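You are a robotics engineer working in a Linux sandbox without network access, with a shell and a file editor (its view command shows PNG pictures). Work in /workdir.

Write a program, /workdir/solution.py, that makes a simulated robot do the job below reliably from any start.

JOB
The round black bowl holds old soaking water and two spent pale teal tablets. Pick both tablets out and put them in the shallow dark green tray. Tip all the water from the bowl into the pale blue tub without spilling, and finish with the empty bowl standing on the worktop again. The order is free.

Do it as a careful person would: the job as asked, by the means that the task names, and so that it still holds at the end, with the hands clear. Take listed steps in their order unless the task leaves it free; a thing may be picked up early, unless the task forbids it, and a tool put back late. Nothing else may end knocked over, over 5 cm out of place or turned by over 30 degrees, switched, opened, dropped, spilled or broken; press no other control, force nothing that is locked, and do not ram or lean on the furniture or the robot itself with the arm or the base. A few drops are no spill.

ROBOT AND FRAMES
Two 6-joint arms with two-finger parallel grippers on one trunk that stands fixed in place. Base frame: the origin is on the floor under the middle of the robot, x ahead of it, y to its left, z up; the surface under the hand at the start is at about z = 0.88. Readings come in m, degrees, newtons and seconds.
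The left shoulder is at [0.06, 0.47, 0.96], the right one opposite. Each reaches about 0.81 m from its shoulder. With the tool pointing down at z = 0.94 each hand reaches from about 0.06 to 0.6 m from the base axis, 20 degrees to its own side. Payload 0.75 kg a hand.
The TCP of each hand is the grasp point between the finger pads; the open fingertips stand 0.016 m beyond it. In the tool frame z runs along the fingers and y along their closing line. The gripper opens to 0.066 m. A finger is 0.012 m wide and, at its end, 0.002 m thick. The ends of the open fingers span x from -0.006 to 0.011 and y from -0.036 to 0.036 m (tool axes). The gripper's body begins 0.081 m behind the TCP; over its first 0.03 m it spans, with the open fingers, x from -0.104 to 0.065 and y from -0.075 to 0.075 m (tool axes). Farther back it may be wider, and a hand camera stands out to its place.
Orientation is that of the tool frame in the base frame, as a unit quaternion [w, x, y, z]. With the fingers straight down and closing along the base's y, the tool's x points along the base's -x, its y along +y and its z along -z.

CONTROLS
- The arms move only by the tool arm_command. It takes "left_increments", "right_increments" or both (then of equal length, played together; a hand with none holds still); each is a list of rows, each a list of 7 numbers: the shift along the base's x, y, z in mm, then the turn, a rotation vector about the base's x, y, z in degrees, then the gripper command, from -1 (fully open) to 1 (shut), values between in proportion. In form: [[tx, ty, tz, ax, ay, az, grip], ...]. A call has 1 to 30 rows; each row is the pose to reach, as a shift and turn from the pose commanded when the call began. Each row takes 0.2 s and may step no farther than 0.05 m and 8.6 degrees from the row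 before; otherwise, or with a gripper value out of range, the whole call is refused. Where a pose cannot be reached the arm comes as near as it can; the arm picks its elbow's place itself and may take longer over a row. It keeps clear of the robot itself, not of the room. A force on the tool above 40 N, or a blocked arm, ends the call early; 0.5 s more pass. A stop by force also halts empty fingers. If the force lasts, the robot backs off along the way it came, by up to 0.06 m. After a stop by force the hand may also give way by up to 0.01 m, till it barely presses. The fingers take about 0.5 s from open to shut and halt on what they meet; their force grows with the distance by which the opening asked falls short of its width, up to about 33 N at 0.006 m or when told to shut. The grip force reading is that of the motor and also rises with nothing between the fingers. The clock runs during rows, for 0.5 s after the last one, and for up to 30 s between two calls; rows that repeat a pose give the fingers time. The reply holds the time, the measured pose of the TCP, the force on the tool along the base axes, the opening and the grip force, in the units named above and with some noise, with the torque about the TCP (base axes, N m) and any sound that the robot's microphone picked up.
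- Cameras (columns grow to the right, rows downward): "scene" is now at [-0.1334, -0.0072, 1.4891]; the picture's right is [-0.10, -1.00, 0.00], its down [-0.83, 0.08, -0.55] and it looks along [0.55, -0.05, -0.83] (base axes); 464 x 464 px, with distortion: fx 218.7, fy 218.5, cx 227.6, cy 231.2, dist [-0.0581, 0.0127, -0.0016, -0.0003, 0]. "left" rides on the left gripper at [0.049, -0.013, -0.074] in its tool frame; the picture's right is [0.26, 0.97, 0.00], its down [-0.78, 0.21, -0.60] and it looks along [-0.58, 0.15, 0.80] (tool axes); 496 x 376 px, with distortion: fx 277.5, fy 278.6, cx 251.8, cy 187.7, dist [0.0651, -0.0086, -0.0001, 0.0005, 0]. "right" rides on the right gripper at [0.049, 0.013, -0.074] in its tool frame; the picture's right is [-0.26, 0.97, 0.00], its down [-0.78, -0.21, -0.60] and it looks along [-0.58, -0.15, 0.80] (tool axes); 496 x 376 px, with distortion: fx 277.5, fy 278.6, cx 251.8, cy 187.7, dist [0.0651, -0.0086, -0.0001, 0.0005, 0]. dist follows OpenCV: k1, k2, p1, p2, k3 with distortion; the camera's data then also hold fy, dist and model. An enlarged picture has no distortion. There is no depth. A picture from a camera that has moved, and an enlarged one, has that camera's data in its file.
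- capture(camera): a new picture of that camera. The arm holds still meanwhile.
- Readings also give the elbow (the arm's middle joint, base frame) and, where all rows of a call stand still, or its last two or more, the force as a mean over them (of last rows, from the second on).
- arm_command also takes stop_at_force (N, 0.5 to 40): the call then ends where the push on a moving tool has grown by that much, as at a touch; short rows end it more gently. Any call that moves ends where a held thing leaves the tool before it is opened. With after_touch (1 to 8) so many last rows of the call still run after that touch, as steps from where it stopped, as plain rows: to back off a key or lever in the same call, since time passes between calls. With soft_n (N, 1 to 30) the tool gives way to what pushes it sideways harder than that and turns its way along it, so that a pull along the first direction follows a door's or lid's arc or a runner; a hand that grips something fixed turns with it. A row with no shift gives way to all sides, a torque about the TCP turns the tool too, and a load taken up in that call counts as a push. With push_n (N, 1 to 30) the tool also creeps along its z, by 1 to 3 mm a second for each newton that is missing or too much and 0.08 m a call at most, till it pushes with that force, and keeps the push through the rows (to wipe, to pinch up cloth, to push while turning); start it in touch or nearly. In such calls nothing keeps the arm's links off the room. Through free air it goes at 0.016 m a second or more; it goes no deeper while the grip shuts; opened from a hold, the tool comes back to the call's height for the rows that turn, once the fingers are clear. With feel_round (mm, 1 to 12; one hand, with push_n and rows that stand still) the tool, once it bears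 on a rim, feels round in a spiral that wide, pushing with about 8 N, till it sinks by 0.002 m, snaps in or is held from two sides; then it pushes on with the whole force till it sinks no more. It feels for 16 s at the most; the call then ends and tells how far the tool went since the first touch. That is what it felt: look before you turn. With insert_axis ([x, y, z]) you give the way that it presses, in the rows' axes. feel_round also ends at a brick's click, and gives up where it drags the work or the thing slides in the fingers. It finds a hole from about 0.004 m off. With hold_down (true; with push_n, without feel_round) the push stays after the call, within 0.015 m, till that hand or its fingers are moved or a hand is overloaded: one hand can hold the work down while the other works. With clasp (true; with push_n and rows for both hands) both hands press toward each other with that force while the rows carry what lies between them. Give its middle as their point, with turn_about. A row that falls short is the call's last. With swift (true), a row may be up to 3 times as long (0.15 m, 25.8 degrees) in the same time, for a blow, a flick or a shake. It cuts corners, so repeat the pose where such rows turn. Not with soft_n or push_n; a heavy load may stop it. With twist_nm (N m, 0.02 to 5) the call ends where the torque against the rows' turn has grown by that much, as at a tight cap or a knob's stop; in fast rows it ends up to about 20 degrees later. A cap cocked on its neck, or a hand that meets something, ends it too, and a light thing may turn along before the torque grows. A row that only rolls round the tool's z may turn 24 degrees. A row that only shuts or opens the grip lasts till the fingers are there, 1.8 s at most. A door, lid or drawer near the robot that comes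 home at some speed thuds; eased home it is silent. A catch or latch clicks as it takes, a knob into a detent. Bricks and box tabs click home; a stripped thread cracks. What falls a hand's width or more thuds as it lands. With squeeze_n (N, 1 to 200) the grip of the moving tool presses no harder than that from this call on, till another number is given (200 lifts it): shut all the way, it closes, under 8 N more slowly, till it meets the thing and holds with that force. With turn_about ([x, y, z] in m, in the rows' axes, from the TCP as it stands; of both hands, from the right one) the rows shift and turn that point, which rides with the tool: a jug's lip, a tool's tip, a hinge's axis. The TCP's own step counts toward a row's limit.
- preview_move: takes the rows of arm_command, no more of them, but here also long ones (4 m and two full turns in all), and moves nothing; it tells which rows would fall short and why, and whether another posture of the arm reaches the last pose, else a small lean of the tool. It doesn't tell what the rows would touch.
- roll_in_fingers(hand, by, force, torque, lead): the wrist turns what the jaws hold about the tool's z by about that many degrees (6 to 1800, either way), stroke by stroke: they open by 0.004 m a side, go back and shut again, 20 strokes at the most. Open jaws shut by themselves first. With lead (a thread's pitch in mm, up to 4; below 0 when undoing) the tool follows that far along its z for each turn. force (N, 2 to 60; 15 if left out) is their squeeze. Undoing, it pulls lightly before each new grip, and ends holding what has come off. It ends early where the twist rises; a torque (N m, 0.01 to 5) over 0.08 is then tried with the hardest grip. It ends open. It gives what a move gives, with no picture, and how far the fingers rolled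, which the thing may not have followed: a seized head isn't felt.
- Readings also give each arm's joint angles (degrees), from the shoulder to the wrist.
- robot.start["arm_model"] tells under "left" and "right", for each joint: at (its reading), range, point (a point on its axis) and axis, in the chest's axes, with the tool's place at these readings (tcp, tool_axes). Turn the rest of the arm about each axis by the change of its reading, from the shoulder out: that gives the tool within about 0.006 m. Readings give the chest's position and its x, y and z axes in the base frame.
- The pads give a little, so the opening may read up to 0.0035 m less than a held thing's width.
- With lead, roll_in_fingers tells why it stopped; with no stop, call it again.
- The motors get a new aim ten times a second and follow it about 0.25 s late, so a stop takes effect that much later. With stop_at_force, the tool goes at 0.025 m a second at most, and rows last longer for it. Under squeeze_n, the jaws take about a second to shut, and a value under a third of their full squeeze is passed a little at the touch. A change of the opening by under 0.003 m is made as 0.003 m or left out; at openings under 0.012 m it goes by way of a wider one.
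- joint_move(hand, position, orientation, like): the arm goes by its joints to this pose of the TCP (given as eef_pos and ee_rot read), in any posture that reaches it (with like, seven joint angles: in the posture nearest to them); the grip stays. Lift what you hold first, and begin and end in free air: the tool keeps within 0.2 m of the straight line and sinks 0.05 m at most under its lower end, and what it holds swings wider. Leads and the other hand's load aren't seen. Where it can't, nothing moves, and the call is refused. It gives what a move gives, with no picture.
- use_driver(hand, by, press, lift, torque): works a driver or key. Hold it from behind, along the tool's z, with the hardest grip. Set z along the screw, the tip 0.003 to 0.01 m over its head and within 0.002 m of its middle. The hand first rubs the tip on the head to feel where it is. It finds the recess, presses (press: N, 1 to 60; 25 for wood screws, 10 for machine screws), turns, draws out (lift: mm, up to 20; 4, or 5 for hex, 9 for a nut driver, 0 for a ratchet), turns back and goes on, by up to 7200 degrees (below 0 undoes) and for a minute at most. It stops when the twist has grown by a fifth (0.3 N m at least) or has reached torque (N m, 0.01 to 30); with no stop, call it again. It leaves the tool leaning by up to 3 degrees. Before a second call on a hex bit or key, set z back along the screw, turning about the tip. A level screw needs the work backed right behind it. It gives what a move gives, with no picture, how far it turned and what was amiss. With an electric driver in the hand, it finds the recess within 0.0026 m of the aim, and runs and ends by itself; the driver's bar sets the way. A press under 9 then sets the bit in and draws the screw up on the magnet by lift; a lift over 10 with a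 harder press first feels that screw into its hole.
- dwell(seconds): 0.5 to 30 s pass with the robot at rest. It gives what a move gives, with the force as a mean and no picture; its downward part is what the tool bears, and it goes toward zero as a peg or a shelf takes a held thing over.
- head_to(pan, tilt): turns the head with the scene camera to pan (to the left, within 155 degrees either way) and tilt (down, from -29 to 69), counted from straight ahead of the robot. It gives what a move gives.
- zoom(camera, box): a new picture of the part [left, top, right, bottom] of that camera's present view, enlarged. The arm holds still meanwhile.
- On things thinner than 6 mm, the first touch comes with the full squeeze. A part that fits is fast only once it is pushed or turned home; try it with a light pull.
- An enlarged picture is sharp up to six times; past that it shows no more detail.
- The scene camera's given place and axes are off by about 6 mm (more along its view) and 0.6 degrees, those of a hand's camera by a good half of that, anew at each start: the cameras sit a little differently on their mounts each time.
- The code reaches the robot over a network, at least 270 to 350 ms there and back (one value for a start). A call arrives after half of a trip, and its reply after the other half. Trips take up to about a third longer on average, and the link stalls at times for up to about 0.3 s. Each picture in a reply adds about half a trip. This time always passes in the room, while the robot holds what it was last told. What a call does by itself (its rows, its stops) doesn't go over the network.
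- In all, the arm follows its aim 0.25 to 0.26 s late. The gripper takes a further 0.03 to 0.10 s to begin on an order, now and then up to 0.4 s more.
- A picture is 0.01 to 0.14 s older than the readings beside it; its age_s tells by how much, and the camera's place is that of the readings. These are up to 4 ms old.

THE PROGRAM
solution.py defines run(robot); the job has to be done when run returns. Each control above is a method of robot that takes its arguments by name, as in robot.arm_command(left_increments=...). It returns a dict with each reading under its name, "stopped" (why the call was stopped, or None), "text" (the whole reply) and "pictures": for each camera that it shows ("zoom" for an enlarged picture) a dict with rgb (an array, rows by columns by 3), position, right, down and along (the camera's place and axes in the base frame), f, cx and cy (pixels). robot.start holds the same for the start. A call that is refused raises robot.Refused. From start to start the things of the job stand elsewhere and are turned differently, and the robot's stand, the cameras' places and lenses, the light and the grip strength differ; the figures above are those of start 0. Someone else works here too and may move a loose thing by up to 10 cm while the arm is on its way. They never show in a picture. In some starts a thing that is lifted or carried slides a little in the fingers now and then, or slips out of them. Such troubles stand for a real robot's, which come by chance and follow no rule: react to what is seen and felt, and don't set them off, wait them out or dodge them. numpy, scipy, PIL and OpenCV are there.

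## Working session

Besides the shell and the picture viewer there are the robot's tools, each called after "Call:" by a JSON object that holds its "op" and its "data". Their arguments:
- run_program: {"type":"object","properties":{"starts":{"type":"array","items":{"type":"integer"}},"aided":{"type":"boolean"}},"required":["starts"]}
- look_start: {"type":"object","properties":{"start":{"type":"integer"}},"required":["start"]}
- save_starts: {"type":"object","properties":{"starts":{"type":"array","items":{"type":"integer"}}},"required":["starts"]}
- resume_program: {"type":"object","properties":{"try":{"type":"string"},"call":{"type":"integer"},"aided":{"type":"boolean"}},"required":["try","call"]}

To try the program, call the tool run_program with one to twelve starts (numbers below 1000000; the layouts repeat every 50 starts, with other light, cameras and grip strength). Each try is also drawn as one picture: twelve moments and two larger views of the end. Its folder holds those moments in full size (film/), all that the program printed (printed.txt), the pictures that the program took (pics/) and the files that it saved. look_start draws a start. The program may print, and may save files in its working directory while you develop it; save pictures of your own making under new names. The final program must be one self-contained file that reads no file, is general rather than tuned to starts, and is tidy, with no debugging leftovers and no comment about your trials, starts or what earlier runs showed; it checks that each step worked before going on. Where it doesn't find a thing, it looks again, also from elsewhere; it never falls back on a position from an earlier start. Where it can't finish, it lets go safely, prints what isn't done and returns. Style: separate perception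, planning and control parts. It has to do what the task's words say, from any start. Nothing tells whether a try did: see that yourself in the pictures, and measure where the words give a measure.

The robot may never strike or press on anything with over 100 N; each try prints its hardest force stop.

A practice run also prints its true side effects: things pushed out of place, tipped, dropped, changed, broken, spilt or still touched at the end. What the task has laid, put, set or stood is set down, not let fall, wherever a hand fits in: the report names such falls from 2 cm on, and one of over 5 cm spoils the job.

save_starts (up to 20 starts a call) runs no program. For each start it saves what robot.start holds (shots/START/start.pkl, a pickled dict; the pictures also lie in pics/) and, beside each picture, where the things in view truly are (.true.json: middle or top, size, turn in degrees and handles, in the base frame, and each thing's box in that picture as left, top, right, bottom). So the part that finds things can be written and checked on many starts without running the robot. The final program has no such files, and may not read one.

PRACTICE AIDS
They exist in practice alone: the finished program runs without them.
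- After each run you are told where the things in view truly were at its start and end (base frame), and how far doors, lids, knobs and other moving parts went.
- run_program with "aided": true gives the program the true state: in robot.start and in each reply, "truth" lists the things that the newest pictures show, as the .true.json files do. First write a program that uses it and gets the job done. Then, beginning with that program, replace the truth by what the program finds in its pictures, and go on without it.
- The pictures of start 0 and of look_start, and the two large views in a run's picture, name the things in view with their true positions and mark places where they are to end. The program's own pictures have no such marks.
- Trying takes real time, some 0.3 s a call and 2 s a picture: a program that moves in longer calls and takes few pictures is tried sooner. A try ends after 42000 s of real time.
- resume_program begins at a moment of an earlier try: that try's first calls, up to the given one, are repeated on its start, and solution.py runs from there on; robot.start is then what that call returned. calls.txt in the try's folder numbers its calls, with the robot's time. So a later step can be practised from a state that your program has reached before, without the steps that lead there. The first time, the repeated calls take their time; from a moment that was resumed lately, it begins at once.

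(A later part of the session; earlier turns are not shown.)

```bash
cd /workdir; wc dev/p*.py
```

```text
  111   490  3851 dev/p0_head.py
  404  2380 20559 dev/p1_perception.py
  301  1933 16398 dev/p2_planning.py
  552  2562 25838 dev/p3_control.py
   10    37   709 dev/pics.py
 1378  7402 67355 total
```

```bash
cd /workdir/dev; cat p0_head.py p2_planning.py
```

```text
"""Move two tablets from a bowl of water to a tray, empty the bowl into a tub, and stand it back.

Perception: the scene camera maps the worktop. A hand camera matches the worktop's speckle against
that map, which tells where the hand truly is; things are found by fitting their outlines.
Planning: grasps and the pour are chosen among candidates by reach and clearance.
Control: moves are closed on the readings, and every step is checked before the next one.
"""
import copy
import functools
import itertools
from dataclasses import dataclass

import cv2
import numpy as np
from scipy import ndimage
from scipy.optimize import least_squares
from scipy.spatial.transform import Rotation

# Sizes are in metres and angles in degrees.
WORKTOP = 0.88
FLOOR = 0.005                       # thickness of a vessel's floor
BOWL_RADIUS, BOWL_FOOT_RADIUS, BOWL_HEIGHT, WALL = 0.0515, 0.0425, 0.061, 0.002
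TABLET_RADIUS, TABLET_HEIGHT = 0.012, 0.007
BOX_SIZES = {"tray": (0.11, 0.12, 0.03), "tub": (0.14, 0.11, 0.035)}
FULL_GAP = 0.066
TIP = np.array([0.0036, 0.0, 0.016])   # middle of the fingertips in the tool frame
AHEAD, LEFT, UP = np.eye(3)
HANDS, VESSELS = ("left", "right"), ("bowl", "tray", "tub")


class Trouble(Exception):
    """A step did not work."""


def unit(v):
    return v / np.maximum(np.linalg.norm(v, axis=-1, keepdims=True), 1e-9)


def heading(angle):
    angle = np.radians(angle)
    return np.stack([np.cos(angle), np.sin(angle), np.zeros_like(angle)], -1)


def bearing(v):
    return np.degrees(np.arctan2(v[..., 1], v[..., 0]))


def wrap(angle):
    return (angle + 180) % 360 - 180


def turn(axis, angle):
    """Rotation matrices about an axis; axis and angle may be arrays."""
    vectors = np.radians(angle)[..., None] * np.asarray(axis, float)
    return Rotation.from_rotvec(vectors.reshape(-1, 3)).as_matrix().reshape(*vectors.shape, 3)


def turn_between(start, end):
    """Rotation vector, in degrees, that takes one orientation to another."""
    return Rotation.from_matrix(end @ start.T).as_rotvec(degrees=True)


def combinations(*choices):
    """One flat array per list of choices, which together run through all combinations."""
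    return [values.ravel() for values in np.meshgrid(*choices, indexing="ij")]


@dataclass
class Pose:
    """A position with axes, or a whole array of them."""
    position: np.ndarray
    axes: np.ndarray

    def __matmul__(self, other):
        return Pose(self.position + (self.axes @ other.position[..., None])[..., 0], self.axes @ other.axes)

    def __getitem__(self, index):
        return Pose(self.position[index], self.axes[index])

    def apply(self, points):
        origin = self.position if self.position.ndim == 1 else self.position[..., None, :]
        return points @ np.swapaxes(self.axes, -1, -2) + origin

    def inverse(self):
        back = np.swapaxes(self.axes, -1, -2)
        return Pose(-(back @ self.position[..., None])[..., 0], back)

    def moved(self, shift=(0, 0, 0), rotation=(0, 0, 0)):
        return Pose(self.position + shift, turn(rotation, 1) @ self.axes)

    def backed(self, distance):
        return Pose(self.position - distance * self.axes[..., 2], self.axes)


def tip_pose(tip, axes):
    """Tool pose that has the fingertips at a point."""
    return Pose(tip - axes @ TIP, axes)


def read_pose(reply, hand):
    w, x, y, z = reply[hand + "_ee_rot"]
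    return Pose(np.array(reply[hand + "_eef_pos"]), Rotation.from_quat([x, y, z, w]).as_matrix())


def finger_points(gap, side, lengths):
    """Corners of one wedge-shaped finger's cross-sections at these distances from its tip."""
    return np.array([[x, side * (gap / 2 + depth), TIP[2] - s] for s in lengths
                     for x in (TIP[0] - 0.005 - 0.334 * s, TIP[0] + 0.005 + 0.211 * s)
                     for depth in (0.086 * s, 0.0017 + 0.402 * s)])




# ------------------------------------------------------------------------------------ planning

SHOULDERS = {"left": np.array([0.06, 0.47, 0.96]), "right": np.array([0.06, -0.47, 0.96])}
UPPER_ARM, FOREARM, HAND_LENGTH, STRETCH = 0.306, 0.3, 0.2, 0.598
DOWN = np.diag([-1.0, 1.0, -1.0])
TABLET_GAP, RIM_GAP = 0.032, 0.026      # how wide the fingers open for a grasp
PINCH_DEPTH = 0.024                     # how far the fingertips reach below the bowl's rim
RIM_LEVEL = WORKTOP + BOWL_HEIGHT
CARRY_LEVEL = WORKTOP + 0.06            # the underside of a carried bowl passes over tray and tub
TAPER = np.degrees(np.arctan2(BOWL_RADIUS - BOWL_FOOT_RADIUS, BOWL_HEIGHT))
TILTS = np.arange(0.0, 106.0, 3.0)
READY = 10                              # index of a tilt at which no water runs yet
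FLOWING = (TILTS > 55) & (TILTS < 90)
LIP = np.array([BOWL_RADIUS, 0, BOWL_HEIGHT])
BOWL_SKIN = np.linspace(*np.split(SHAPES["bowl"], 2), 5).reshape(-1, 3)
HAND_BODY = np.vstack([np.stack(combinations(*block), -1) for block in (
    ((-0.03, 0.03), (-0.08, -0.04, 0, 0.04, 0.08), (-0.081, -0.115)),       # rail
    ((0.067,), (-0.026, 0, 0.026), (-0.079, -0.105)),                       # camera
    ((-0.11, -0.07), (-0.03, 0.03), (-0.1, -0.17)),                         # bracket
    ((-0.04, 0.04), (-0.04, 0.04), (-0.15, -0.2, -0.24)))])                 # wrist


def tool_axes(yaw, lean=0.0, bank=0.0):
    """Fingers that close across the heading yaw, tipped from straight down towards it by lean."""
    return turn(UP, yaw) @ turn(LEFT, -np.asarray(lean)) @ turn(AHEAD, bank) @ DOWN


def lean_of(pose):
    return np.degrees(np.arcsin(-pose.axes[2, 0]))


def both_fingers(gap, spacing):
    return np.vstack([finger_points(gap, side, np.arange(0, 0.08, spacing)) for side in (-1, 1)])


def swing(start, end):
    """Rotation vector, in degrees, of the shortest turn from one direction to another."""
    return unit(np.cross(start, end)) * np.degrees(np.arccos(np.clip(start @ end, -1, 1)))


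class Reach:
    """What an arm can reach. Its true pose is the reading, moved by shift and turned by twist."""

    def __init__(self, hand):
        self.shoulder, self.shift, self.twist = SHOULDERS[hand], np.zeros(3), np.eye(3)

    def span(self, poses):
        return poses.position - self.shift - HAND_LENGTH * poses.axes[..., 2] @ self.twist - self.shoulder

    def elbow(self, span):
        """The elbow's place, counted from the shoulder, with the wrist at span."""
        length = np.linalg.norm(span, axis=-1, keepdims=True)
        along = (length ** 2 + UPPER_ARM ** 2 - FOREARM ** 2) / (2 * length)
        upward = np.cross(unit(span), unit(np.cross(UP, span)))
        return unit(span) * along + upward * np.sqrt(np.maximum(UPPER_ARM ** 2 - along ** 2, 0))

    def forearm(self, poses):
        """Points along the middle of the forearm."""
        span = self.span(poses)
        return self.shoulder + self.shift + np.linspace(self.elbow(span), span, 8, axis=-2)

    def margin(self, poses):
        """How far, roughly in metres, the arm stays from its limits and from a straight wrist."""
        def angle(sine, cosine):
            return np.degrees(np.arctan2(sine.sum(-1), cosine.sum(-1)))

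        x, y, z = np.moveaxis(self.twist.T @ poses.axes, -1, 0)
        span = self.span(poses)
        length, side, elbow = np.linalg.norm(span, axis=-1), unit(np.cross(UP, span)), self.elbow(span)
        forearm = unit(span - elbow)
        hinge = unit(np.cross(forearm, z))
        bend = angle(np.cross(forearm, z) * hinge, forearm * z)
        swivel, roll = angle(z * side, z * np.cross(side, forearm)), angle(-x * hinge, y * hinge)
        degrees = np.min([bend - 20, 122 - bend, 150 - np.abs(swivel), 168 - np.abs(roll)], 0)
        return np.min([STRETCH - length, length - 0.25, elbow[..., 2] - 0.06, 0.002 * degrees], 0)

    def pulled_in(self, poses):
        """Poses, drawn level towards the shoulder where they would overstretch the arm."""
        span = self.span(poses)
        level = span * [1, 1, 0]
        excess = np.linalg.norm(level, axis=-1, keepdims=True) - np.sqrt((STRETCH + 0.002) ** 2 - span[..., 2:] ** 2)
        return Pose(poses.position - unit(level) * np.maximum(excess, 0), poses.axes)

    def glide(self, start, end, step, step_angle):
        """Poses from start to end in even steps. The yaw goes the way round that the wrist allows."""
        def values(pose):
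            outward = bearing(pose.position - self.shoulder)
            yaw = bearing(turn(swing(pose.axes[:, 2], -UP), 1) @ -pose.axes[:, 0])
            return np.r_[pose.position, outward + wrap(yaw - outward), turn_between(DOWN, turn(UP, -yaw) @ pose.axes)]

        first, last = values(start), values(end)
        if np.linalg.norm(turn_between(start.axes, end.axes)) < 20:
            last[3] = first[3] + wrap(last[3] - first[3])
        change = last - first
        count = max(np.linalg.norm(change[:3]) / step, (abs(change[3]) + np.linalg.norm(change[4:])) / step_angle, 1)
        blend = np.linspace(first, last, int(np.ceil(count)) + 1)[1:]
        return Pose(blend[:, :3], turn(UP, blend[:, 3]) @ turn(blend[:, 4:], 1) @ DOWN)


class Scene:
    """Where the things stand, and the room that they leave for a hand."""

    def __init__(self, vessels, worktop):
        self.vessels, self.worktop, self.tablets = vessels, worktop, []
        self.free = worktop.free(vessels.values())
        self.clutter = worktop.clutter_heights(self.free)

    def holder(self, thing):
        """The name of the vessel that a thing lies in, if any."""
        return next((name for name, vessel in self.vessels.items() if vessel.outside_by(thing.foot) < 0), None)

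    def tablets_in(self, name):
        return [tablet for tablet in self.tablets if self.holder(tablet) == name]

    def update(self, vessel):
        """Notes a vessel's new place, to which its tablets go along; tells how far it has moved."""
        shift = vessel.foot - self.vessels[vessel.name].foot
        for tablet in self.tablets_in(vessel.name):
            tablet.foot = tablet.foot + shift
        self.vessels[vessel.name] = vessel
        return np.linalg.norm(shift)

    def clearance(self, points, within=None, ignoring=()):
        """The least gap between each set of points and the things, from inside the vessel named within."""
        height, clutter = points[..., 2] - WORKTOP, COARSE.lookup(self.clutter, points)
        gaps = np.where(clutter > 0, height - clutter, 1.0)
        for name, vessel in self.vessels.items():
            if name not in ignoring:
                above, beside = height - vessel.height, vessel.outside_by(points)
                if name == within:
                    beside = -beside - 2 * WALL + np.minimum(above, 0) * np.tan(np.radians(TAPER))
                gaps = np.minimum(gaps, np.maximum(beside, above))
        return gaps.min(-1)

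    def body_clearance(self, poses, ignoring=()):
        points = poses.apply(HAND_BODY)
        return np.minimum(self.clearance(points, ignoring=ignoring), points[..., 2].min(-1) - WORKTOP)

    def tablet_clearance(self, points, but=None):
        gaps = [np.maximum(tablet.outside_by(points), points[..., 2] - tablet.foot[2] - TABLET_HEIGHT).min(-1)
                for tablet in self.tablets if tablet is not but]
        return np.min([np.ones(points.shape[:-2])] + gaps, 0)

    def hidden_share(self, name, points):
        """How much of a vessel's rim each set of points, taken as balls, hides from the scene camera."""
        rim = self.worktop.covered(self.vessels[name].points[-24::2])
        gaps = np.linalg.norm(self.worktop.covered(points)[..., None, :] - rim, axis=-1)
        return (gaps.min(-2) < 0.04).mean(-1)

    def free_spots(self, radius, ignoring=()):
        """Spots of the worktop that are bare for a radius around."""
        spots = COARSE.at(WORKTOP)[ndimage.distance_transform_edt(self.free) * COARSE.step > radius + 0.012]
        things = [vessel for name, vessel in self.vessels.items() if name not in ignoring] + self.tablets
        return spots[np.all([thing.outside_by(spots) > radius for thing in things], 0)]


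@dataclass
class Choice:
    """The best of some candidate poses, if there is any."""
    pose: Pose = None
    score: float = -np.inf

    @classmethod
    def among(cls, poses, scores, allowed):
        if not np.any(allowed):
            return cls()
        index = np.argmax(np.where(allowed, scores, -np.inf))
        return cls(poses[index], scores[index])


def tips_at(poses, level):
    """The poses straight along the fingers at which their tips are at a level."""
    return poses.backed(((level - (poses.position + poses.axes @ TIP)[..., 2]) / -poses.axes[..., 2, 2])[..., None])


def look_pose(mount, axes, target, distance):
    """The pose with given axes from which the hand camera sees a target just past the fingertips."""
    poses = Pose(target - axes @ (mount.position + distance * unit(TIP + [0, 0, 0.045] - mount.position)), axes)
    lowest = poses.apply(both_fingers(FULL_GAP, 0.07))[..., 2].min(-1)
    return poses.moved(np.maximum(RIM_LEVEL + 0.035 - lowest, 0)[..., None] * UP)


def plan_look(reach, mount, target, distance):
    """A pose for a look at a target, as straight from above as the arm allows."""
    yaw, lean = combinations(np.arange(-90, 91, 15), np.arange(-15, 51, 5))
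    poses = look_pose(mount, tool_axes(bearing(target - reach.shoulder) + yaw, lean), target, distance)
    return Choice.among(poses, -np.abs(lean + 10) - 0.1 * np.abs(yaw), reach.margin(poses) > 0.005)


def plan_pick(scene, reach, tablet, near=None):
    """A grasp of a tablet whose fingers fit past the walls around it, optionally with axes near given ones."""
    if near is None:
        axes = tool_axes(*combinations(np.arange(0, 360, 10), np.arange(-28, 41, 4), np.arange(-8, 9, 4)))
    else:
        axes = turn(np.stack(combinations(*[np.arange(-6, 7, 2)] * 2, np.arange(-12, 13, 4)), -1), 1) @ near
    grasps = tip_pose(tablet.foot + 0.002 * (UP + axes[..., 2]), axes)
    margin = np.minimum(reach.margin(grasps), reach.margin(tips_at(grasps, RIM_LEVEL + 0.012)))
    grasps, margin = grasps[margin > 0], margin[margin > 0]
    points = grasps.apply(both_fingers(TABLET_GAP, 0.005))
    room = np.min([scene.clearance(points, scene.holder(tablet)), scene.tablet_clearance(points, but=tablet),
                   scene.body_clearance(grasps) - 0.01], 0)
    bank, slant = np.abs(grasps.axes[:, 2, 1]), 1 + grasps.axes[:, 2, 2]
    scores = np.minimum(room, 0.008) + 0.08 * np.minimum(margin, 0.03) - 0.02 * bank - 0.01 * slant
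    return Choice.among(grasps, scores, room > (-0.001 if near is None else -0.003))


def plan_place(scene, reach, spots, grasp, near=None):
    """Where, among spots in order of preference, and how the tablet taken with a grasp is set down."""
    yaws, leans = np.arange(0, 360, 15), np.arange(-15, 51, 5)
    if near is not None:
        yaws, leans = bearing(-near.axes[:, 0]) + np.arange(-15, 16, 5), lean_of(near) + np.arange(-6, 7, 3)
    index, yaw, lean = combinations(np.arange(len(spots)), yaws, leans)
    poses = tip_pose(spots[index], tool_axes(yaw, lean))
    margin = np.minimum(reach.margin(poses), reach.margin(poses.moved(0.05 * UP)))
    poses, index, lean, margin = (values[margin > 0] for values in (poses, index, lean, margin))
    points = poses.apply(np.r_[both_fingers(TABLET_GAP + 0.004, 0.01), ring(TABLET_RADIUS, TIP[2], 8)])
    holder = scene.holder(Thing("tablet", spots[0]))
    room = np.min([scene.clearance(points, holder), scene.tablet_clearance(points) + 0.006,
                   scene.body_clearance(poses)], 0)
    tipping = np.abs(lean - lean_of(grasp))
    scores = np.minimum(room, 0.018) + 0.2 * np.minimum(margin, 0.025) - 0.00006 * tipping - 0.002 * index / len(spots)
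    return Choice.among(poses, scores, room > -0.03)


def tray_spots(scene):
    """Spots on the tray's floor that are clear of the tablets there, from the middle outward."""
    offsets = np.stack(combinations(*[np.arange(-0.028, 0.029, 0.007)] * 2, [FLOOR]), -1)
    spots = scene.vessels["tray"].pose.apply(offsets[np.argsort(np.linalg.norm(offsets, axis=1))])
    gaps = np.min([np.ones(len(spots))] + [tablet.distance(spots) for tablet in scene.tablets_in("tray")], 0)
    return spots[gaps >= min(0.034, gaps.max())]


def pinch(side, lean):
    """The tool's pose, in the bowl's frame, for a pinch of the rim at bearing 0.

    side is 1 or -1 for the two ways round; lean tips the fingers along the rim.
    """
    axes = turn(LEFT, TAPER) @ tool_axes(-90.0 * side, lean)
    radius = BOWL_RADIUS - 1.5 * WALL - 0.5 * PINCH_DEPTH * np.tan(np.radians(TAPER))
    middle = np.array([radius, 0, BOWL_HEIGHT - 0.5 * PINCH_DEPTH])
    return tip_pose(middle + axes[:, 2] * 0.5 * PINCH_DEPTH / -axes[2, 2], axes)


def plan_standing(scene, reach, hold, spots, cost, bearings=np.arange(0, 360, 10)):
    """The pose of the bowl, standing on one of some spots, in which a hand with a hold has most room."""
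    index, angle = combinations(np.arange(len(spots)), bearings)
    bowls = Pose(spots[index], turn(UP, angle))
    tools = bowls @ hold
    margin = np.minimum(reach.margin(tools), reach.margin(tools.moved((PINCH_DEPTH + 0.012) * UP)))
    room = np.minimum(scene.body_clearance(tools, ["bowl"]),
                      scene.clearance(tools.apply(both_fingers(RIM_GAP, 0.02)), ignoring=["bowl"]) + 0.01)
    return Choice.among(bowls, np.minimum(room, 0.025) + np.minimum(margin, 0.025) - cost[index],
                        (room > 0.014) & (margin > 0))


@functools.cache
def tipping_paths():
    """For each way to pour, the bowl's poses in the tub's frame as it tips with its lip as low as fits."""
    tub, towards = Thing("tub", np.zeros(3)), np.arange(0, 360, 15)[:, None, None]
    axes = turn(UP, towards) @ turn(LEFT, TILTS)
    spouts = np.arange(0, 0.041, 0.004)[:, None, None] * heading(towards)
    positions = spouts - axes @ LIP
    points = Pose(positions, axes).apply(BOWL_SKIN)
    dip = np.clip(2 * (-tub.outside_by(points) - 0.012), 0, tub.height - FLOOR) * (TILTS > TILTS[READY])[:, None]
    heights = (tub.height + 0.012 + 0.012 * (TILTS <= TILTS[READY])[:, None] - dip - points[..., 2]).max(-1)
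    heights = np.maximum(heights, tub.height - 0.01)
    cost = heights[..., FLOWING].mean(-1) + (tub.outside_by(spouts[:, :, 0]) > -0.042)
    best = np.arange(len(cost)), cost.argmin(1)
    return Pose(positions[best] + heights[best][..., None] * UP, axes[:, 0])


def plan_pour(scene, reach, hold):
    """The bowl's poses as it tips over the tub, with its lip low and the tub in the scene camera's sight."""
    paths = scene.vessels["tub"].pose @ tipping_paths()
    index, lip = combinations(np.arange(len(paths.position)), np.arange(75, 286, 15))
    bowls = Pose(paths.position[index], paths.axes[index] @ turn(UP, -lip[:, None]))
    within_reach = reach.margin(bowls @ hold).min(-1) > 0
    bowls, lips = bowls[within_reach], paths.apply(LIP[None])[index[within_reach], :, 0]
    hand = (bowls @ hold).apply(np.r_[HAND_BODY, both_fingers(0, 0.035)])
    room = np.min([scene.clearance(hand, ignoring=["bowl"]), hand[..., 2].min(-1) - WORKTOP - 0.005,
                   scene.clearance(bowls.apply(SHAPES["bowl"][::4]), ignoring=["bowl", "tub"]) + 0.015], 0)
    extra = np.maximum(0.024 - room, 0)
    bowls = bowls.moved(extra[..., None] * UP)
    margin = reach.margin(bowls @ hold).min(-1)
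    fall = (lips[..., 2] + extra)[:, FLOWING].mean(-1) - WORKTOP - FLOOR
    ready = bowls[:, READY]
    hidden = scene.hidden_share("tub", np.hstack([ready.apply(0.6 * SHAPES["bowl"][::8]), (ready @ hold).apply(HAND_BODY),
                                                  reach.forearm(ready @ hold)]))
    scores = np.minimum(margin, 0.03) - 3 * fall - 0.3 * extra.max(-1) - 0.06 * hidden ** 2
    return Choice.among(bowls, scores, (margin > 0) & (fall < 0.05))


def righting_poses(bowl):
    """The poses by which a bowl comes upright about the lowest point of its rim, at carrying height."""
    rim = ring(BOWL_RADIUS, BOWL_HEIGHT)
    lip = rim[bowl.apply(rim)[:, 2].argmin()]
    axes = turn(swing(bowl.axes[:, 2], UP), np.linspace(0, 1, 8)) @ bowl.axes
    poses = Pose(bowl.apply(lip) - axes @ lip, axes)
    return poses.moved(np.maximum(CARRY_LEVEL - poses.apply(SHAPES["bowl"])[..., 2].min(-1), 0)[:, None] * UP)
```

```bash
cd /workdir/dev; cat p3_control.py
```

```text
# ------------------------------------------------------------------------------------- control

HEAD_POSES = ((0, 47), (12, 42), (-12, 52))
PINCHES = [(side, lean) for side in (1, -1) for lean in (-20, -10, 0, 10, 20, 30)]
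TABLET_SQUEEZE, FULL_SQUEEZE = 12, 200
MOST_SETBACKS = 3


class Arm:
    """One arm, driven in true poses: the error of its readings is known from its camera's last look."""

    def __init__(self, robot, hand):
        self.robot, self.hand, self.reach = robot, hand, Reach(hand)
        self.take(robot.start)
        self.grip, self.parked = -1.0, False
        self.nominal = self.reading.inverse() @ View(robot.start["pictures"][hand]).pose
        self.mount, self.mount_support = self.nominal, 0.0

    def take(self, reply):
        self.reading, self.gap = read_pose(reply, self.hand), reply[self.hand + "_finger_gap"]
        self.upward_force = reply[self.hand + "_force"][2]

    @property
    def pose(self):
        return Pose(self.reading.position + self.reach.shift, self.reach.twist @ self.reading.axes)

    @property
    def tip(self):
        return self.pose.apply(TIP)

    @property
    def parts(self):
        forearm = self.reach.forearm(self.pose)[[0, -1], None] + np.stack(combinations(*[(-0.03, 0.03)] * 3), -1)
        return [self.pose.apply(HAND_BODY), self.pose.apply(both_fingers(self.gap, 0.07)), forearm.reshape(-1, 3)]

    def send(self, poses, **options):
        """Plays one row for each pose, counted from where the hand is."""
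        here = self.pose
        rows = [[*(pose.position - here.position) * 1000, *turn_between(here.axes, pose.axes) @ self.reach.twist,
                 self.grip] for pose in poses]
        reply = self.robot.arm_command(**{self.hand + "_increments": rows}, **options)
        self.take(reply)
        self.parked = False
        if reply["stopped"]:
            raise Trouble(f"the {self.hand} arm was stopped: {reply['stopped']}")

    def follow(self, waypoints, step=0.025, step_angle=5.0):
        """Moves through waypoints in rows of at most step and step_angle."""
        pending = [pose for start, end in zip([self.pose, *waypoints], waypoints)
                   for pose in self.reach.pulled_in(self.reach.glide(start, end, step, step_angle))]
        while pending:
            pending[:1] = self.reach.glide(self.pose, pending[0], 1.3 * step, 1.3 * step_angle)
            self.send(pending[:29] + pending[:29][-1:])
            del pending[:29]

    def go(self, goal, tolerance=0.006, **pace):
        """Moves to a goal, and corrects for the give of the joints."""
        goal = self.reach.pulled_in(goal)
        for _ in range(4):
            self.follow([goal], **pace)
            if np.linalg.norm(goal.position - self.pose.position) < tolerance:
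                break

    def rise(self, level, way=UP):
        """Draws back along a way until the fingertips are at a level."""
        if self.tip[2] < level - 0.006:
            self.go(self.pose.moved(way / way[2] * (level - self.tip[2])), step=0.012)

    def travel(self, goal, **pace):
        """Goes to a goal with the fingertips above all vessels."""
        level = RIM_LEVEL + 0.035
        self.rise(level)
        self.follow([goal.moved(max(level - goal.apply(TIP)[2], 0) * UP)], **pace)

    def lower(self, goal, way=UP, beyond=0.0):
        """Steps down the line through a goal till it is beyond it or bears on something; tells the height left."""
        friction = None
        height = self.pose.position[2] - goal.position[2]
        for _ in range(int(height / 0.005) + 14):
            if height < 0.001 - beyond:
                break
            step = float(np.clip(0.4 * height, 0.003, 0.008))
            self.follow([goal.moved(way / way[2] * (height - step))])
            before, height = height, self.pose.position[2] - goal.position[2]
            if before - height > 0.35 * step:
                friction = max(friction or 5.0, self.upward_force)
            elif self.upward_force > (friction + 2.5 if friction else 15.0):
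                break
        return height

    def set_gap(self, gap, **options):
        self.grip = 1 - 2 * gap / FULL_GAP
        self.send([self.pose] * 4, **options)

    def look(self, worktop):
        """A view from the hand camera, and whether it told the hand's true pose."""
        view = View(self.robot.capture(camera=self.hand)["pictures"][self.hand])
        self.reading = view.pose @ self.nominal.inverse()
        view = view.seen_from(self.pose @ self.mount)
        located = worktop.locate(view)
        if located is not None:
            view = located
            if self.gap > FULL_GAP - 0.001:
                mount, support = calibrate_mount(view, self.nominal, self.gap)
                if support > max(self.mount_support + 0.02, 0.4):
                    self.mount, self.mount_support = mount, support
            pose = view.pose @ self.mount.inverse()
            self.reach.shift, self.reach.twist = pose.position - self.reading.position, pose.axes @ self.reading.axes.T
        fingers = [self.pose.apply(finger_points(self.gap, side, (0, 0.06))) for side in (-1, 1)]
        return view.balance(worktop.bare).blinded(fingers), located is not None

    def park(self):
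        if not self.parked:
            self.rise(RIM_LEVEL + 0.035)
            self.grip = -1.0
            self.follow([Pose(np.array([0.3, self.reach.shoulder[1], 1.16]), DOWN)], 0.035, 6.0)
            self.parked = True


class Head:
    """The scene camera."""

    def __init__(self, robot):
        self.robot, self.offset, self.bare, self.wide = robot, np.zeros(3), MIDDLE, None

    def corrected(self, picture):
        view = View(picture)
        return view.seen_from(view.pose.moved(view.pose.axes @ self.offset)).balance(self.bare)

    def overview(self, pan, tilt):
        self.robot.head_to(pan=pan, tilt=tilt)
        self.wide = self.corrected(self.robot.capture(camera="scene")["pictures"]["scene"])
        return self.wide

    def close_up(self, point, spread):
        """An enlarged picture around a point; spread is half its width over its distance."""
        half = spread * self.wide.lens[0, 0]
        middle = np.clip(self.wide.project(point), half, np.array(self.wide.rgb.shape[1::-1]) - half)
        box = [int(value) for value in (*middle - half, *middle + half)]
        return self.corrected(self.robot.zoom(camera="scene", box=box)["pictures"]["zoom"])

    def work_area(self):
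        return self.close_up(np.array([0.45, 0.02, WORKTOP]), 0.45)


class Job:
    """The steps of the job. After a setback it puts down what it holds, looks afresh and goes on."""

    def __init__(self, robot):
        self.robot, self.head = robot, Head(robot)
        self.arms = [Arm(robot, hand) for hand in HANDS]
        self.worktop = self.scene = None
        self.tiles = []
        self.carrier = self.hold = None     # the arm that carries something; its pose on the bowl if it is that
        self.poured = False
        self.setbacks = 0
        self.left_to_do = ["putting both tablets in the tray", "emptying the bowl into the tub and standing it back"]

    def do(self):
        while self.left_to_do and self.setbacks < MOST_SETBACKS:
            try:
                self.let_go()
                self.survey()
                self.move_tablets()
                self.empty_bowl()
                self.check_result()
            except (Trouble, self.robot.Refused) as trouble:
                print("Setback:", trouble)
                self.setbacks += 1
        try:
            self.let_go()
        except (Trouble, self.robot.Refused) as trouble:
            print("Could not clear the hands:", trouble)
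        print("Not done: " + "; ".join(self.left_to_do) if self.left_to_do else "Done.")

    # Looking

    def survey(self):
        """Finds the vessels and maps the worktop, with the hands parked."""
        vessels = dict.fromkeys(VESSELS)
        for pan, tilt in np.roll(HEAD_POSES, -(self.setbacks // 3), 0).tolist():
            wide = self.head.overview(pan, tilt)
            bowl = find_vessel(wide, "bowl")
            if bowl is not None:
                self.head.offset = self.head.offset + range_error(self.head.close_up(bowl.foot + 0.03 * UP, 0.15), bowl)
                view = self.head.work_area()
                vessels = {name: find_vessel(view, name) or find_vessel(wide, name) for name in VESSELS}
                if all(vessels.values()):
                    break
        else:
            raise Trouble("could not find the " + " or the ".join(name for name in VESSELS if not vessels[name]))
        self.tiles = [self.head.close_up(np.array([0.45, y, WORKTOP]), 0.27) for y in (0, 0.3, -0.3)]
        self.worktop = WorktopMap(self.tiles)
        self.head.bare = self.worktop.bare
        self.scene = Scene(vessels, self.worktop)

    def use(self, arm):
        """Readies an arm: the other one is parked, and its camera has seen its fingers over bare worktop."""
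        for other in self.arms:
            if other is not arm:
                other.park()
        if not arm.mount_support:
            spots = self.scene.free_spots(0.06)
            spot = min(spots, key=lambda spot: np.linalg.norm(spot - [0.38, 0.55 * arm.reach.shoulder[1], WORKTOP]))
            view = plan_look(arm.reach, arm.mount, spot, 0.24).pose
            if view is not None:
                arm.travel(view)
                arm.look(self.worktop)
        return arm

    def observe(self, arm, name, must_locate=True):
        """Looks with a hand at a vessel and the tablets in it; tells how far the vessel has moved."""
        view, located = arm.look(self.worktop)
        if must_locate and not located:
            raise Trouble(f"the {arm.hand} camera did not see enough of the worktop")
        vessel = find_vessel(view, name, self.scene.vessels[name])
        if vessel is None:
            raise Trouble(f"the {name} is not where it was")
        moved = self.scene.update(vessel)
        self.note_tablets(view, name)
        return moved

    def note_tablets(self, view, name):
        """Takes over the tablets that a view shows in a vessel or, with no name, on the bare worktop."""
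        if name is None:
            found = find_tablets(view, ndimage.binary_fill_holes(self.scene.free), WORKTOP)
        else:
            found = find_tablets(view, self.scene.vessels[name].outside_by(COARSE.at(WORKTOP)) < -0.01, WORKTOP + FLOOR)
        found = [tablet for tablet in found if self.scene.holder(tablet) == name]
        if len(found) >= len(self.scene.tablets_in(name)):
            self.scene.tablets = [tablet for tablet in self.scene.tablets if self.scene.holder(tablet) != name] + found

    def inspect(self, name):
        """Looks into a vessel from above, with the hand that can do so best."""
        vessel = self.scene.vessels[name]
        target = vessel.foot + 0.5 * vessel.height * UP
        arm, look = max(((arm, plan_look(arm.reach, arm.mount, target, self.distance)) for arm in self.arms),
                        key=lambda option: option[1].score - 20 * vessel.distance(option[0].reach.shoulder))
        if look.pose is None:
            raise Trouble(f"no hand can look into the {name}")
        self.use(arm).travel(look.pose)
        if self.observe(arm, name) > 0.03:
            arm.travel(look.pose.moved(self.scene.vessels[name].foot - vessel.foot))
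            self.observe(arm, name)

    @property
    def distance(self):
        """From how far a hand camera looks; it varies after setbacks."""
        return (0.2, 0.24, 0.18)[self.setbacks % 3]

    def anything_moved(self):
        """Follows the vessels with the scene camera, past the arms and what they carry."""
        parts = [part for arm in self.arms for part in arm.parts]
        if self.hold is not None:
            parts.append(self.carried_bowl.apply(SHAPES["bowl"]))
        view, moved = self.head.work_area().blinded(parts), False
        for name, known in list(self.scene.vessels.items()):
            if (name != "bowl" or self.hold is None) and has_left(view, known):
                vessel = find_vessel(view, name, known)
                if vessel is None:
                    raise Trouble(f"the {name} is not where it was")
                moved |= self.scene.update(vessel) > 0.008
        return moved

    # The tablets

    def find_all_tablets(self):
        searches = [lambda: self.note_tablets(self.head.close_up(self.scene.vessels["tray"].foot, 0.15), "tray"),
                    lambda: self.inspect("bowl"),
                    *[lambda tile=tile: self.note_tablets(tile, None) for tile in self.tiles],
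                    lambda: self.inspect("tray"), lambda: self.inspect("tub")]
        for search in searches:
            if len(self.scene.tablets) < 2:
                search()
        if len(self.scene.tablets) < 2:
            print("Only", len(self.scene.tablets), "of the two tablets can be seen.")

    def move_tablets(self):
        self.find_all_tablets()
        for _ in range(6):
            waiting = [tablet for tablet in self.scene.tablets if self.scene.holder(tablet) != "tray"]
            if not waiting:
                return
            options = [(arm, tablet, plan_pick(self.scene, arm.reach, tablet)) for arm in self.arms for tablet in waiting]
            options = [(arm, tablet, pick) for arm, tablet, pick in options if pick.pose is not None
                       and plan_place(self.scene, arm.reach, tray_spots(self.scene), pick.pose).pose is not None]
            if options:
                arm, tablet, pick = max(options, key=lambda option: option[2].score + 0.002 * (not option[0].parked))
                if self.pick_tablet(self.use(arm), tablet, pick.pose):
                    self.place_tablet(arm)
            elif self.scene.tablets_in("bowl"):
                self.bring_bowl_nearer("tray")
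                self.inspect("bowl")
            else:
                raise Trouble("a tablet lies out of reach")
        raise Trouble("the tablets did not get into the tray")

    def sight_tablet(self, arm, tablet, must_locate):
        """The tablet as a hand sees it now, or None if it is no longer near its place."""
        view, located = arm.look(self.worktop)
        holder, place = self.scene.holder(tablet), tablet.foot.copy()
        if must_locate and not located:
            raise Trouble(f"the {arm.hand} camera did not see enough of the worktop")
        found = find_tablets(view, tablet.distance(COARSE.xy) < 0.012, tablet.foot[2])
        if holder and (must_locate or not found):
            vessel = find_vessel(view, holder, self.scene.vessels[holder])
            if vessel is None:
                raise Trouble(f"the {holder} is not where it was")
            self.scene.update(vessel)
            self.note_tablets(view, holder)
        elif not found:
            raise Trouble("a tablet is not where it was")
        else:
            tablet.foot = found[0].foot
        tablet = min(self.scene.tablets, key=lambda other: other.distance(place))
        return tablet if found and tablet.distance(place) < 0.012 else None

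    def pick_tablet(self, arm, tablet, grasp):
        """Takes a tablet; False if it has moved so far that the grasp must be planned again."""
        arm.grip = -1.0
        arm.travel(look_pose(arm.mount, grasp.axes, tablet.foot + 0.025 * UP, self.distance))
        tablet = self.sight_tablet(arm, tablet, True)
        grasp = tablet and plan_pick(self.scene, arm.reach, tablet, grasp.axes).pose
        if grasp is None:
            return False
        arm.set_gap(TABLET_GAP)
        arm.follow([tips_at(grasp, RIM_LEVEL + 0.015)], step=0.012)
        aimed = tablet.foot.copy()
        tablet = self.sight_tablet(arm, tablet, False)
        if tablet is None or tablet.distance(aimed) > 0.005:
            return False
        grasp, way = grasp.moved(tablet.foot - aimed), -grasp.axes[:, 2]
        if arm.lower(grasp, way, beyond=0.002) > 0.004:
            arm.rise(RIM_LEVEL + 0.02, way)
            raise Trouble("the fingers did not get down to the tablet")
        arm.set_gap(0.0, squeeze_n=TABLET_SQUEEZE)
        if not 0.004 < arm.gap < 0.028:
            arm.set_gap(TABLET_GAP)
            arm.rise(RIM_LEVEL + 0.02, way)
            raise Trouble("the fingers missed the tablet")
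        self.carrier = arm
        self.scene.tablets.remove(tablet)
        arm.rise(RIM_LEVEL + 0.01, way)
        return True

    def place_tablet(self, arm):
        grasp = arm.pose
        for _ in range(4):
            place = plan_place(self.scene, arm.reach, tray_spots(self.scene), grasp).pose
            if place is None:
                raise Trouble("the tray is out of reach")
            arm.travel(look_pose(arm.mount, place.axes, self.scene.vessels["tray"].foot, self.distance), step=0.02)
            try:
                moved = self.observe(arm, "tray") > 0.02
            except Trouble:
                moved = self.anything_moved()
            if not moved:
                place = plan_place(self.scene, arm.reach, tray_spots(self.scene), grasp, place).pose or place
                arm.travel(place, step=0.02)
                if not self.anything_moved():
                    break
        else:
            raise Trouble("the tray does not stay in one place")
        before = len(self.scene.tablets_in("tray"))
        self.set_tablet_down(arm, place)
        arm.grip = -1.0
        arm.travel(look_pose(arm.mount, place.axes, self.scene.vessels["tray"].foot, self.distance))
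        self.observe(arm, "tray", must_locate=False)
        if len(self.scene.tablets_in("tray")) <= before:
            raise Trouble("the tablet does not show in the tray")

    def set_tablet_down(self, arm, place):
        arm.follow([place.moved(0.04 * UP)], step=0.012)
        if arm.gap < 0.004:
            raise Trouble("the tablet has left the fingers")
        if arm.lower(place, beyond=0.006) > 0.015:
            raise Trouble("something is in the way of the tablet")
        arm.set_gap(TABLET_GAP + 0.003)
        self.carrier = None
        arm.rise(RIM_LEVEL + 0.02)

    # The bowl

    def plan_hold(self, purpose):
        """The arm, hold and bowl pose that suit taking the bowl and then a purpose, which gives a Choice."""
        spot, options = self.scene.vessels["bowl"].foot[None], []
        for arm, (side, lean) in itertools.product(self.arms, PINCHES):
            hold = pinch(side, lean)
            taking = plan_standing(self.scene, arm.reach, hold, spot, np.zeros(1))
            if taking.pose is not None:
                options.append((taking.score + purpose(arm.reach, hold).score - 0.0003 * abs(lean), arm, hold, taking.pose))
        score, *plan = max(options, key=lambda option: option[0], default=[-np.inf])
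        return plan if np.isfinite(score) else None

    def take_bowl(self, purpose):
        """Pinches the bowl's rim and lifts it; gives its pose before that, or None if no hold suits the purpose."""
        for _ in range(4):
            plan = self.plan_hold(purpose)
            if plan is None:
                return None
            arm, hold, bowl = plan
            self.use(arm).grip = -1.0
            arm.travel(look_pose(arm.mount, (bowl @ hold).axes, bowl.position + 0.03 * UP, self.distance))
            moved = self.observe(arm, "bowl")
            bowl = plan_standing(self.scene, arm.reach, hold, self.scene.vessels["bowl"].foot[None], np.zeros(1),
                                 bearing(bowl.axes[:, 0]) + np.arange(-20, 21, 5)).pose
            if moved < 0.03 and bowl is not None:
                arm.set_gap(RIM_GAP)
                arm.follow([(bowl @ hold).moved((PINCH_DEPTH + 0.02) * UP)], step=0.012)
                if not self.anything_moved():
                    break
        else:
            raise Trouble("the bowl does not stay in one place")
        if arm.lower(bowl @ hold) > 0.006:
            raise Trouble("the fingers did not get over the bowl's rim")
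        arm.set_gap(0.0, squeeze_n=FULL_SQUEEZE)
        self.carrier, self.hold = arm, hold
        arm.rise(arm.tip[2] + CARRY_LEVEL - WORKTOP)
        self.check_hold()
        return bowl

    @property
    def carried_bowl(self):
        return self.carrier.pose @ self.hold.inverse()

    def check_hold(self):
        if self.carrier.gap < 0.0003:
            raise Trouble("the bowl is not in the fingers")

    def carry_bowl(self, bowl):
        """Rights the carried bowl and takes it to carrying height over an upright pose."""
        arm, above = self.carrier, bowl.moved((CARRY_LEVEL - bowl.position[2]) * UP) @ self.hold
        arm.follow(list(righting_poses(self.carried_bowl) @ self.hold), step=0.015)
        arm.rise(above.apply(TIP)[2])
        arm.follow([above], step=0.018, step_angle=4.0)
        self.check_hold()

    def stand_bowl(self, bowl):
        """Sets the carried bowl down in a pose, or nearby if that place is taken."""
        arm, hold = self.carrier, self.hold
        self.carry_bowl(bowl)
        self.anything_moved()
        if any(self.scene.vessels[name].outside_by(bowl.position) < BOWL_RADIUS + 0.004 for name in ("tray", "tub")):
            bowl = self.free_stand(arm.reach, hold, bowl.position).pose
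            if bowl is None:
                raise Trouble("there is no free place for the bowl")
            self.carry_bowl(bowl)
        arm.follow([(bowl @ hold).moved(0.03 * UP)], step=0.01)
        if arm.lower(bowl @ hold, beyond=0.012) > 0.022:
            raise Trouble("something is in the way of the bowl")
        arm.set_gap(RIM_GAP)
        self.carrier = self.hold = None
        self.scene.update(Thing("bowl", bowl.position))
        arm.rise(RIM_LEVEL + 0.035)

    def free_stand(self, reach, hold, wanted, slack=0.0):
        """A free place for the bowl within slack of a wanted point, or else as near to it as can be."""
        spots = self.scene.free_spots(BOWL_RADIUS + 0.014, ["bowl"])[::5]
        cost = (np.maximum(np.linalg.norm((spots - wanted)[:, :2], axis=1) - slack, 0)
                + 0.1 * self.scene.vessels["bowl"].distance(spots))
        nearest = np.argsort(cost)[:300]
        return plan_standing(self.scene, reach, hold, spots[nearest], cost[nearest], np.arange(0, 360, 30))

    def bring_bowl_nearer(self, name):
        """Moves the bowl well within reach of the arm that serves a vessel best."""
        wanted = min(SHOULDERS.values(), key=self.scene.vessels[name].distance)
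        slack = 0.45 if name == "tray" else 0.6
        if self.take_bowl(lambda reach, hold: self.free_stand(reach, hold, wanted, slack)) is None:
            raise Trouble("the bowl is out of reach")
        arm = self.carrier
        self.stand_bowl(self.free_stand(arm.reach, self.hold, wanted, slack).pose)
        arm.park()
        self.anything_moved()

    def empty_bowl(self):
        if self.poured:
            return
        for _ in range(3):
            stand = self.take_bowl(lambda reach, hold: plan_pour(self.scene, reach, hold))
            if stand is not None:
                break
            self.bring_bowl_nearer("tub")
        else:
            raise Trouble("no hand can take the bowl to the tub")
        self.pour(self.carrier)
        self.stand_bowl(stand)

    def pour(self, arm):
        """Tips the bowl a little, checks the tub once more, and then tips it slowly past level."""
        for _ in range(4):
            bowls = plan_pour(self.scene, arm.reach, self.hold).pose
            if bowls is None:
                raise Trouble("the tub is out of reach")
            tools = bowls @ self.hold
            self.carry_bowl(bowls[0])
            arm.go(tools[0], step=0.01)
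            arm.follow(list(tools[:READY + 1]), step=0.01, step_angle=3.1)
            arm.go(tools[READY], step=0.01)
            if not self.anything_moved():
                break
        else:
            raise Trouble("the tub does not stay in one place")
        arm.go(tools[READY + 1], tolerance=0.004, step=0.005)
        for tool in tools[READY + 2:]:
            self.check_hold()
            arm.follow([tool], step=0.004, step_angle=1.0)
        self.robot.dwell(seconds=3)
        self.poured = True

    # The end

    def check_result(self):
        for arm in self.arms:
            arm.park()
        bowl = self.scene.vessels["bowl"]
        view = self.head.close_up(bowl.foot + 0.03 * UP, 0.15)
        if find_vessel(view, "bowl", bowl) is None:
            raise Trouble("the bowl does not stand where it was set down")
        self.scene.tablets = []
        self.anything_moved()
        self.find_all_tablets()
        if len(self.scene.tablets_in("tray")) < 2:
            raise Trouble("the tray does not show both tablets")
        self.left_to_do = []

    def let_go(self):
        """Sets down whatever is carried, and parks both hands."""
        arm = self.carrier
        if arm and self.hold is not None and arm.gap >= 0.0003:
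            stand = self.free_stand(arm.reach, self.hold, self.scene.vessels["bowl"].foot).pose
            if stand is None:
                raise Trouble("there is no free place for the bowl")
            self.stand_bowl(stand)
        elif arm and self.hold is None and arm.gap > 0.004:
            spots = self.scene.free_spots(0.05)[::20]
            spots = spots[np.argsort(np.linalg.norm(spots - arm.tip, axis=1))[:60]]
            place = plan_place(self.scene, arm.reach, spots, arm.pose).pose
            if place is None:
                raise Trouble("there is no free place for the tablet")
            arm.travel(place)
            self.set_tablet_down(arm, place)
        elif arm:
            arm.set_gap(RIM_GAP)
        self.carrier = self.hold = None
        for arm in self.arms:
            arm.park()


def run(robot):
    Job(robot).do()
```

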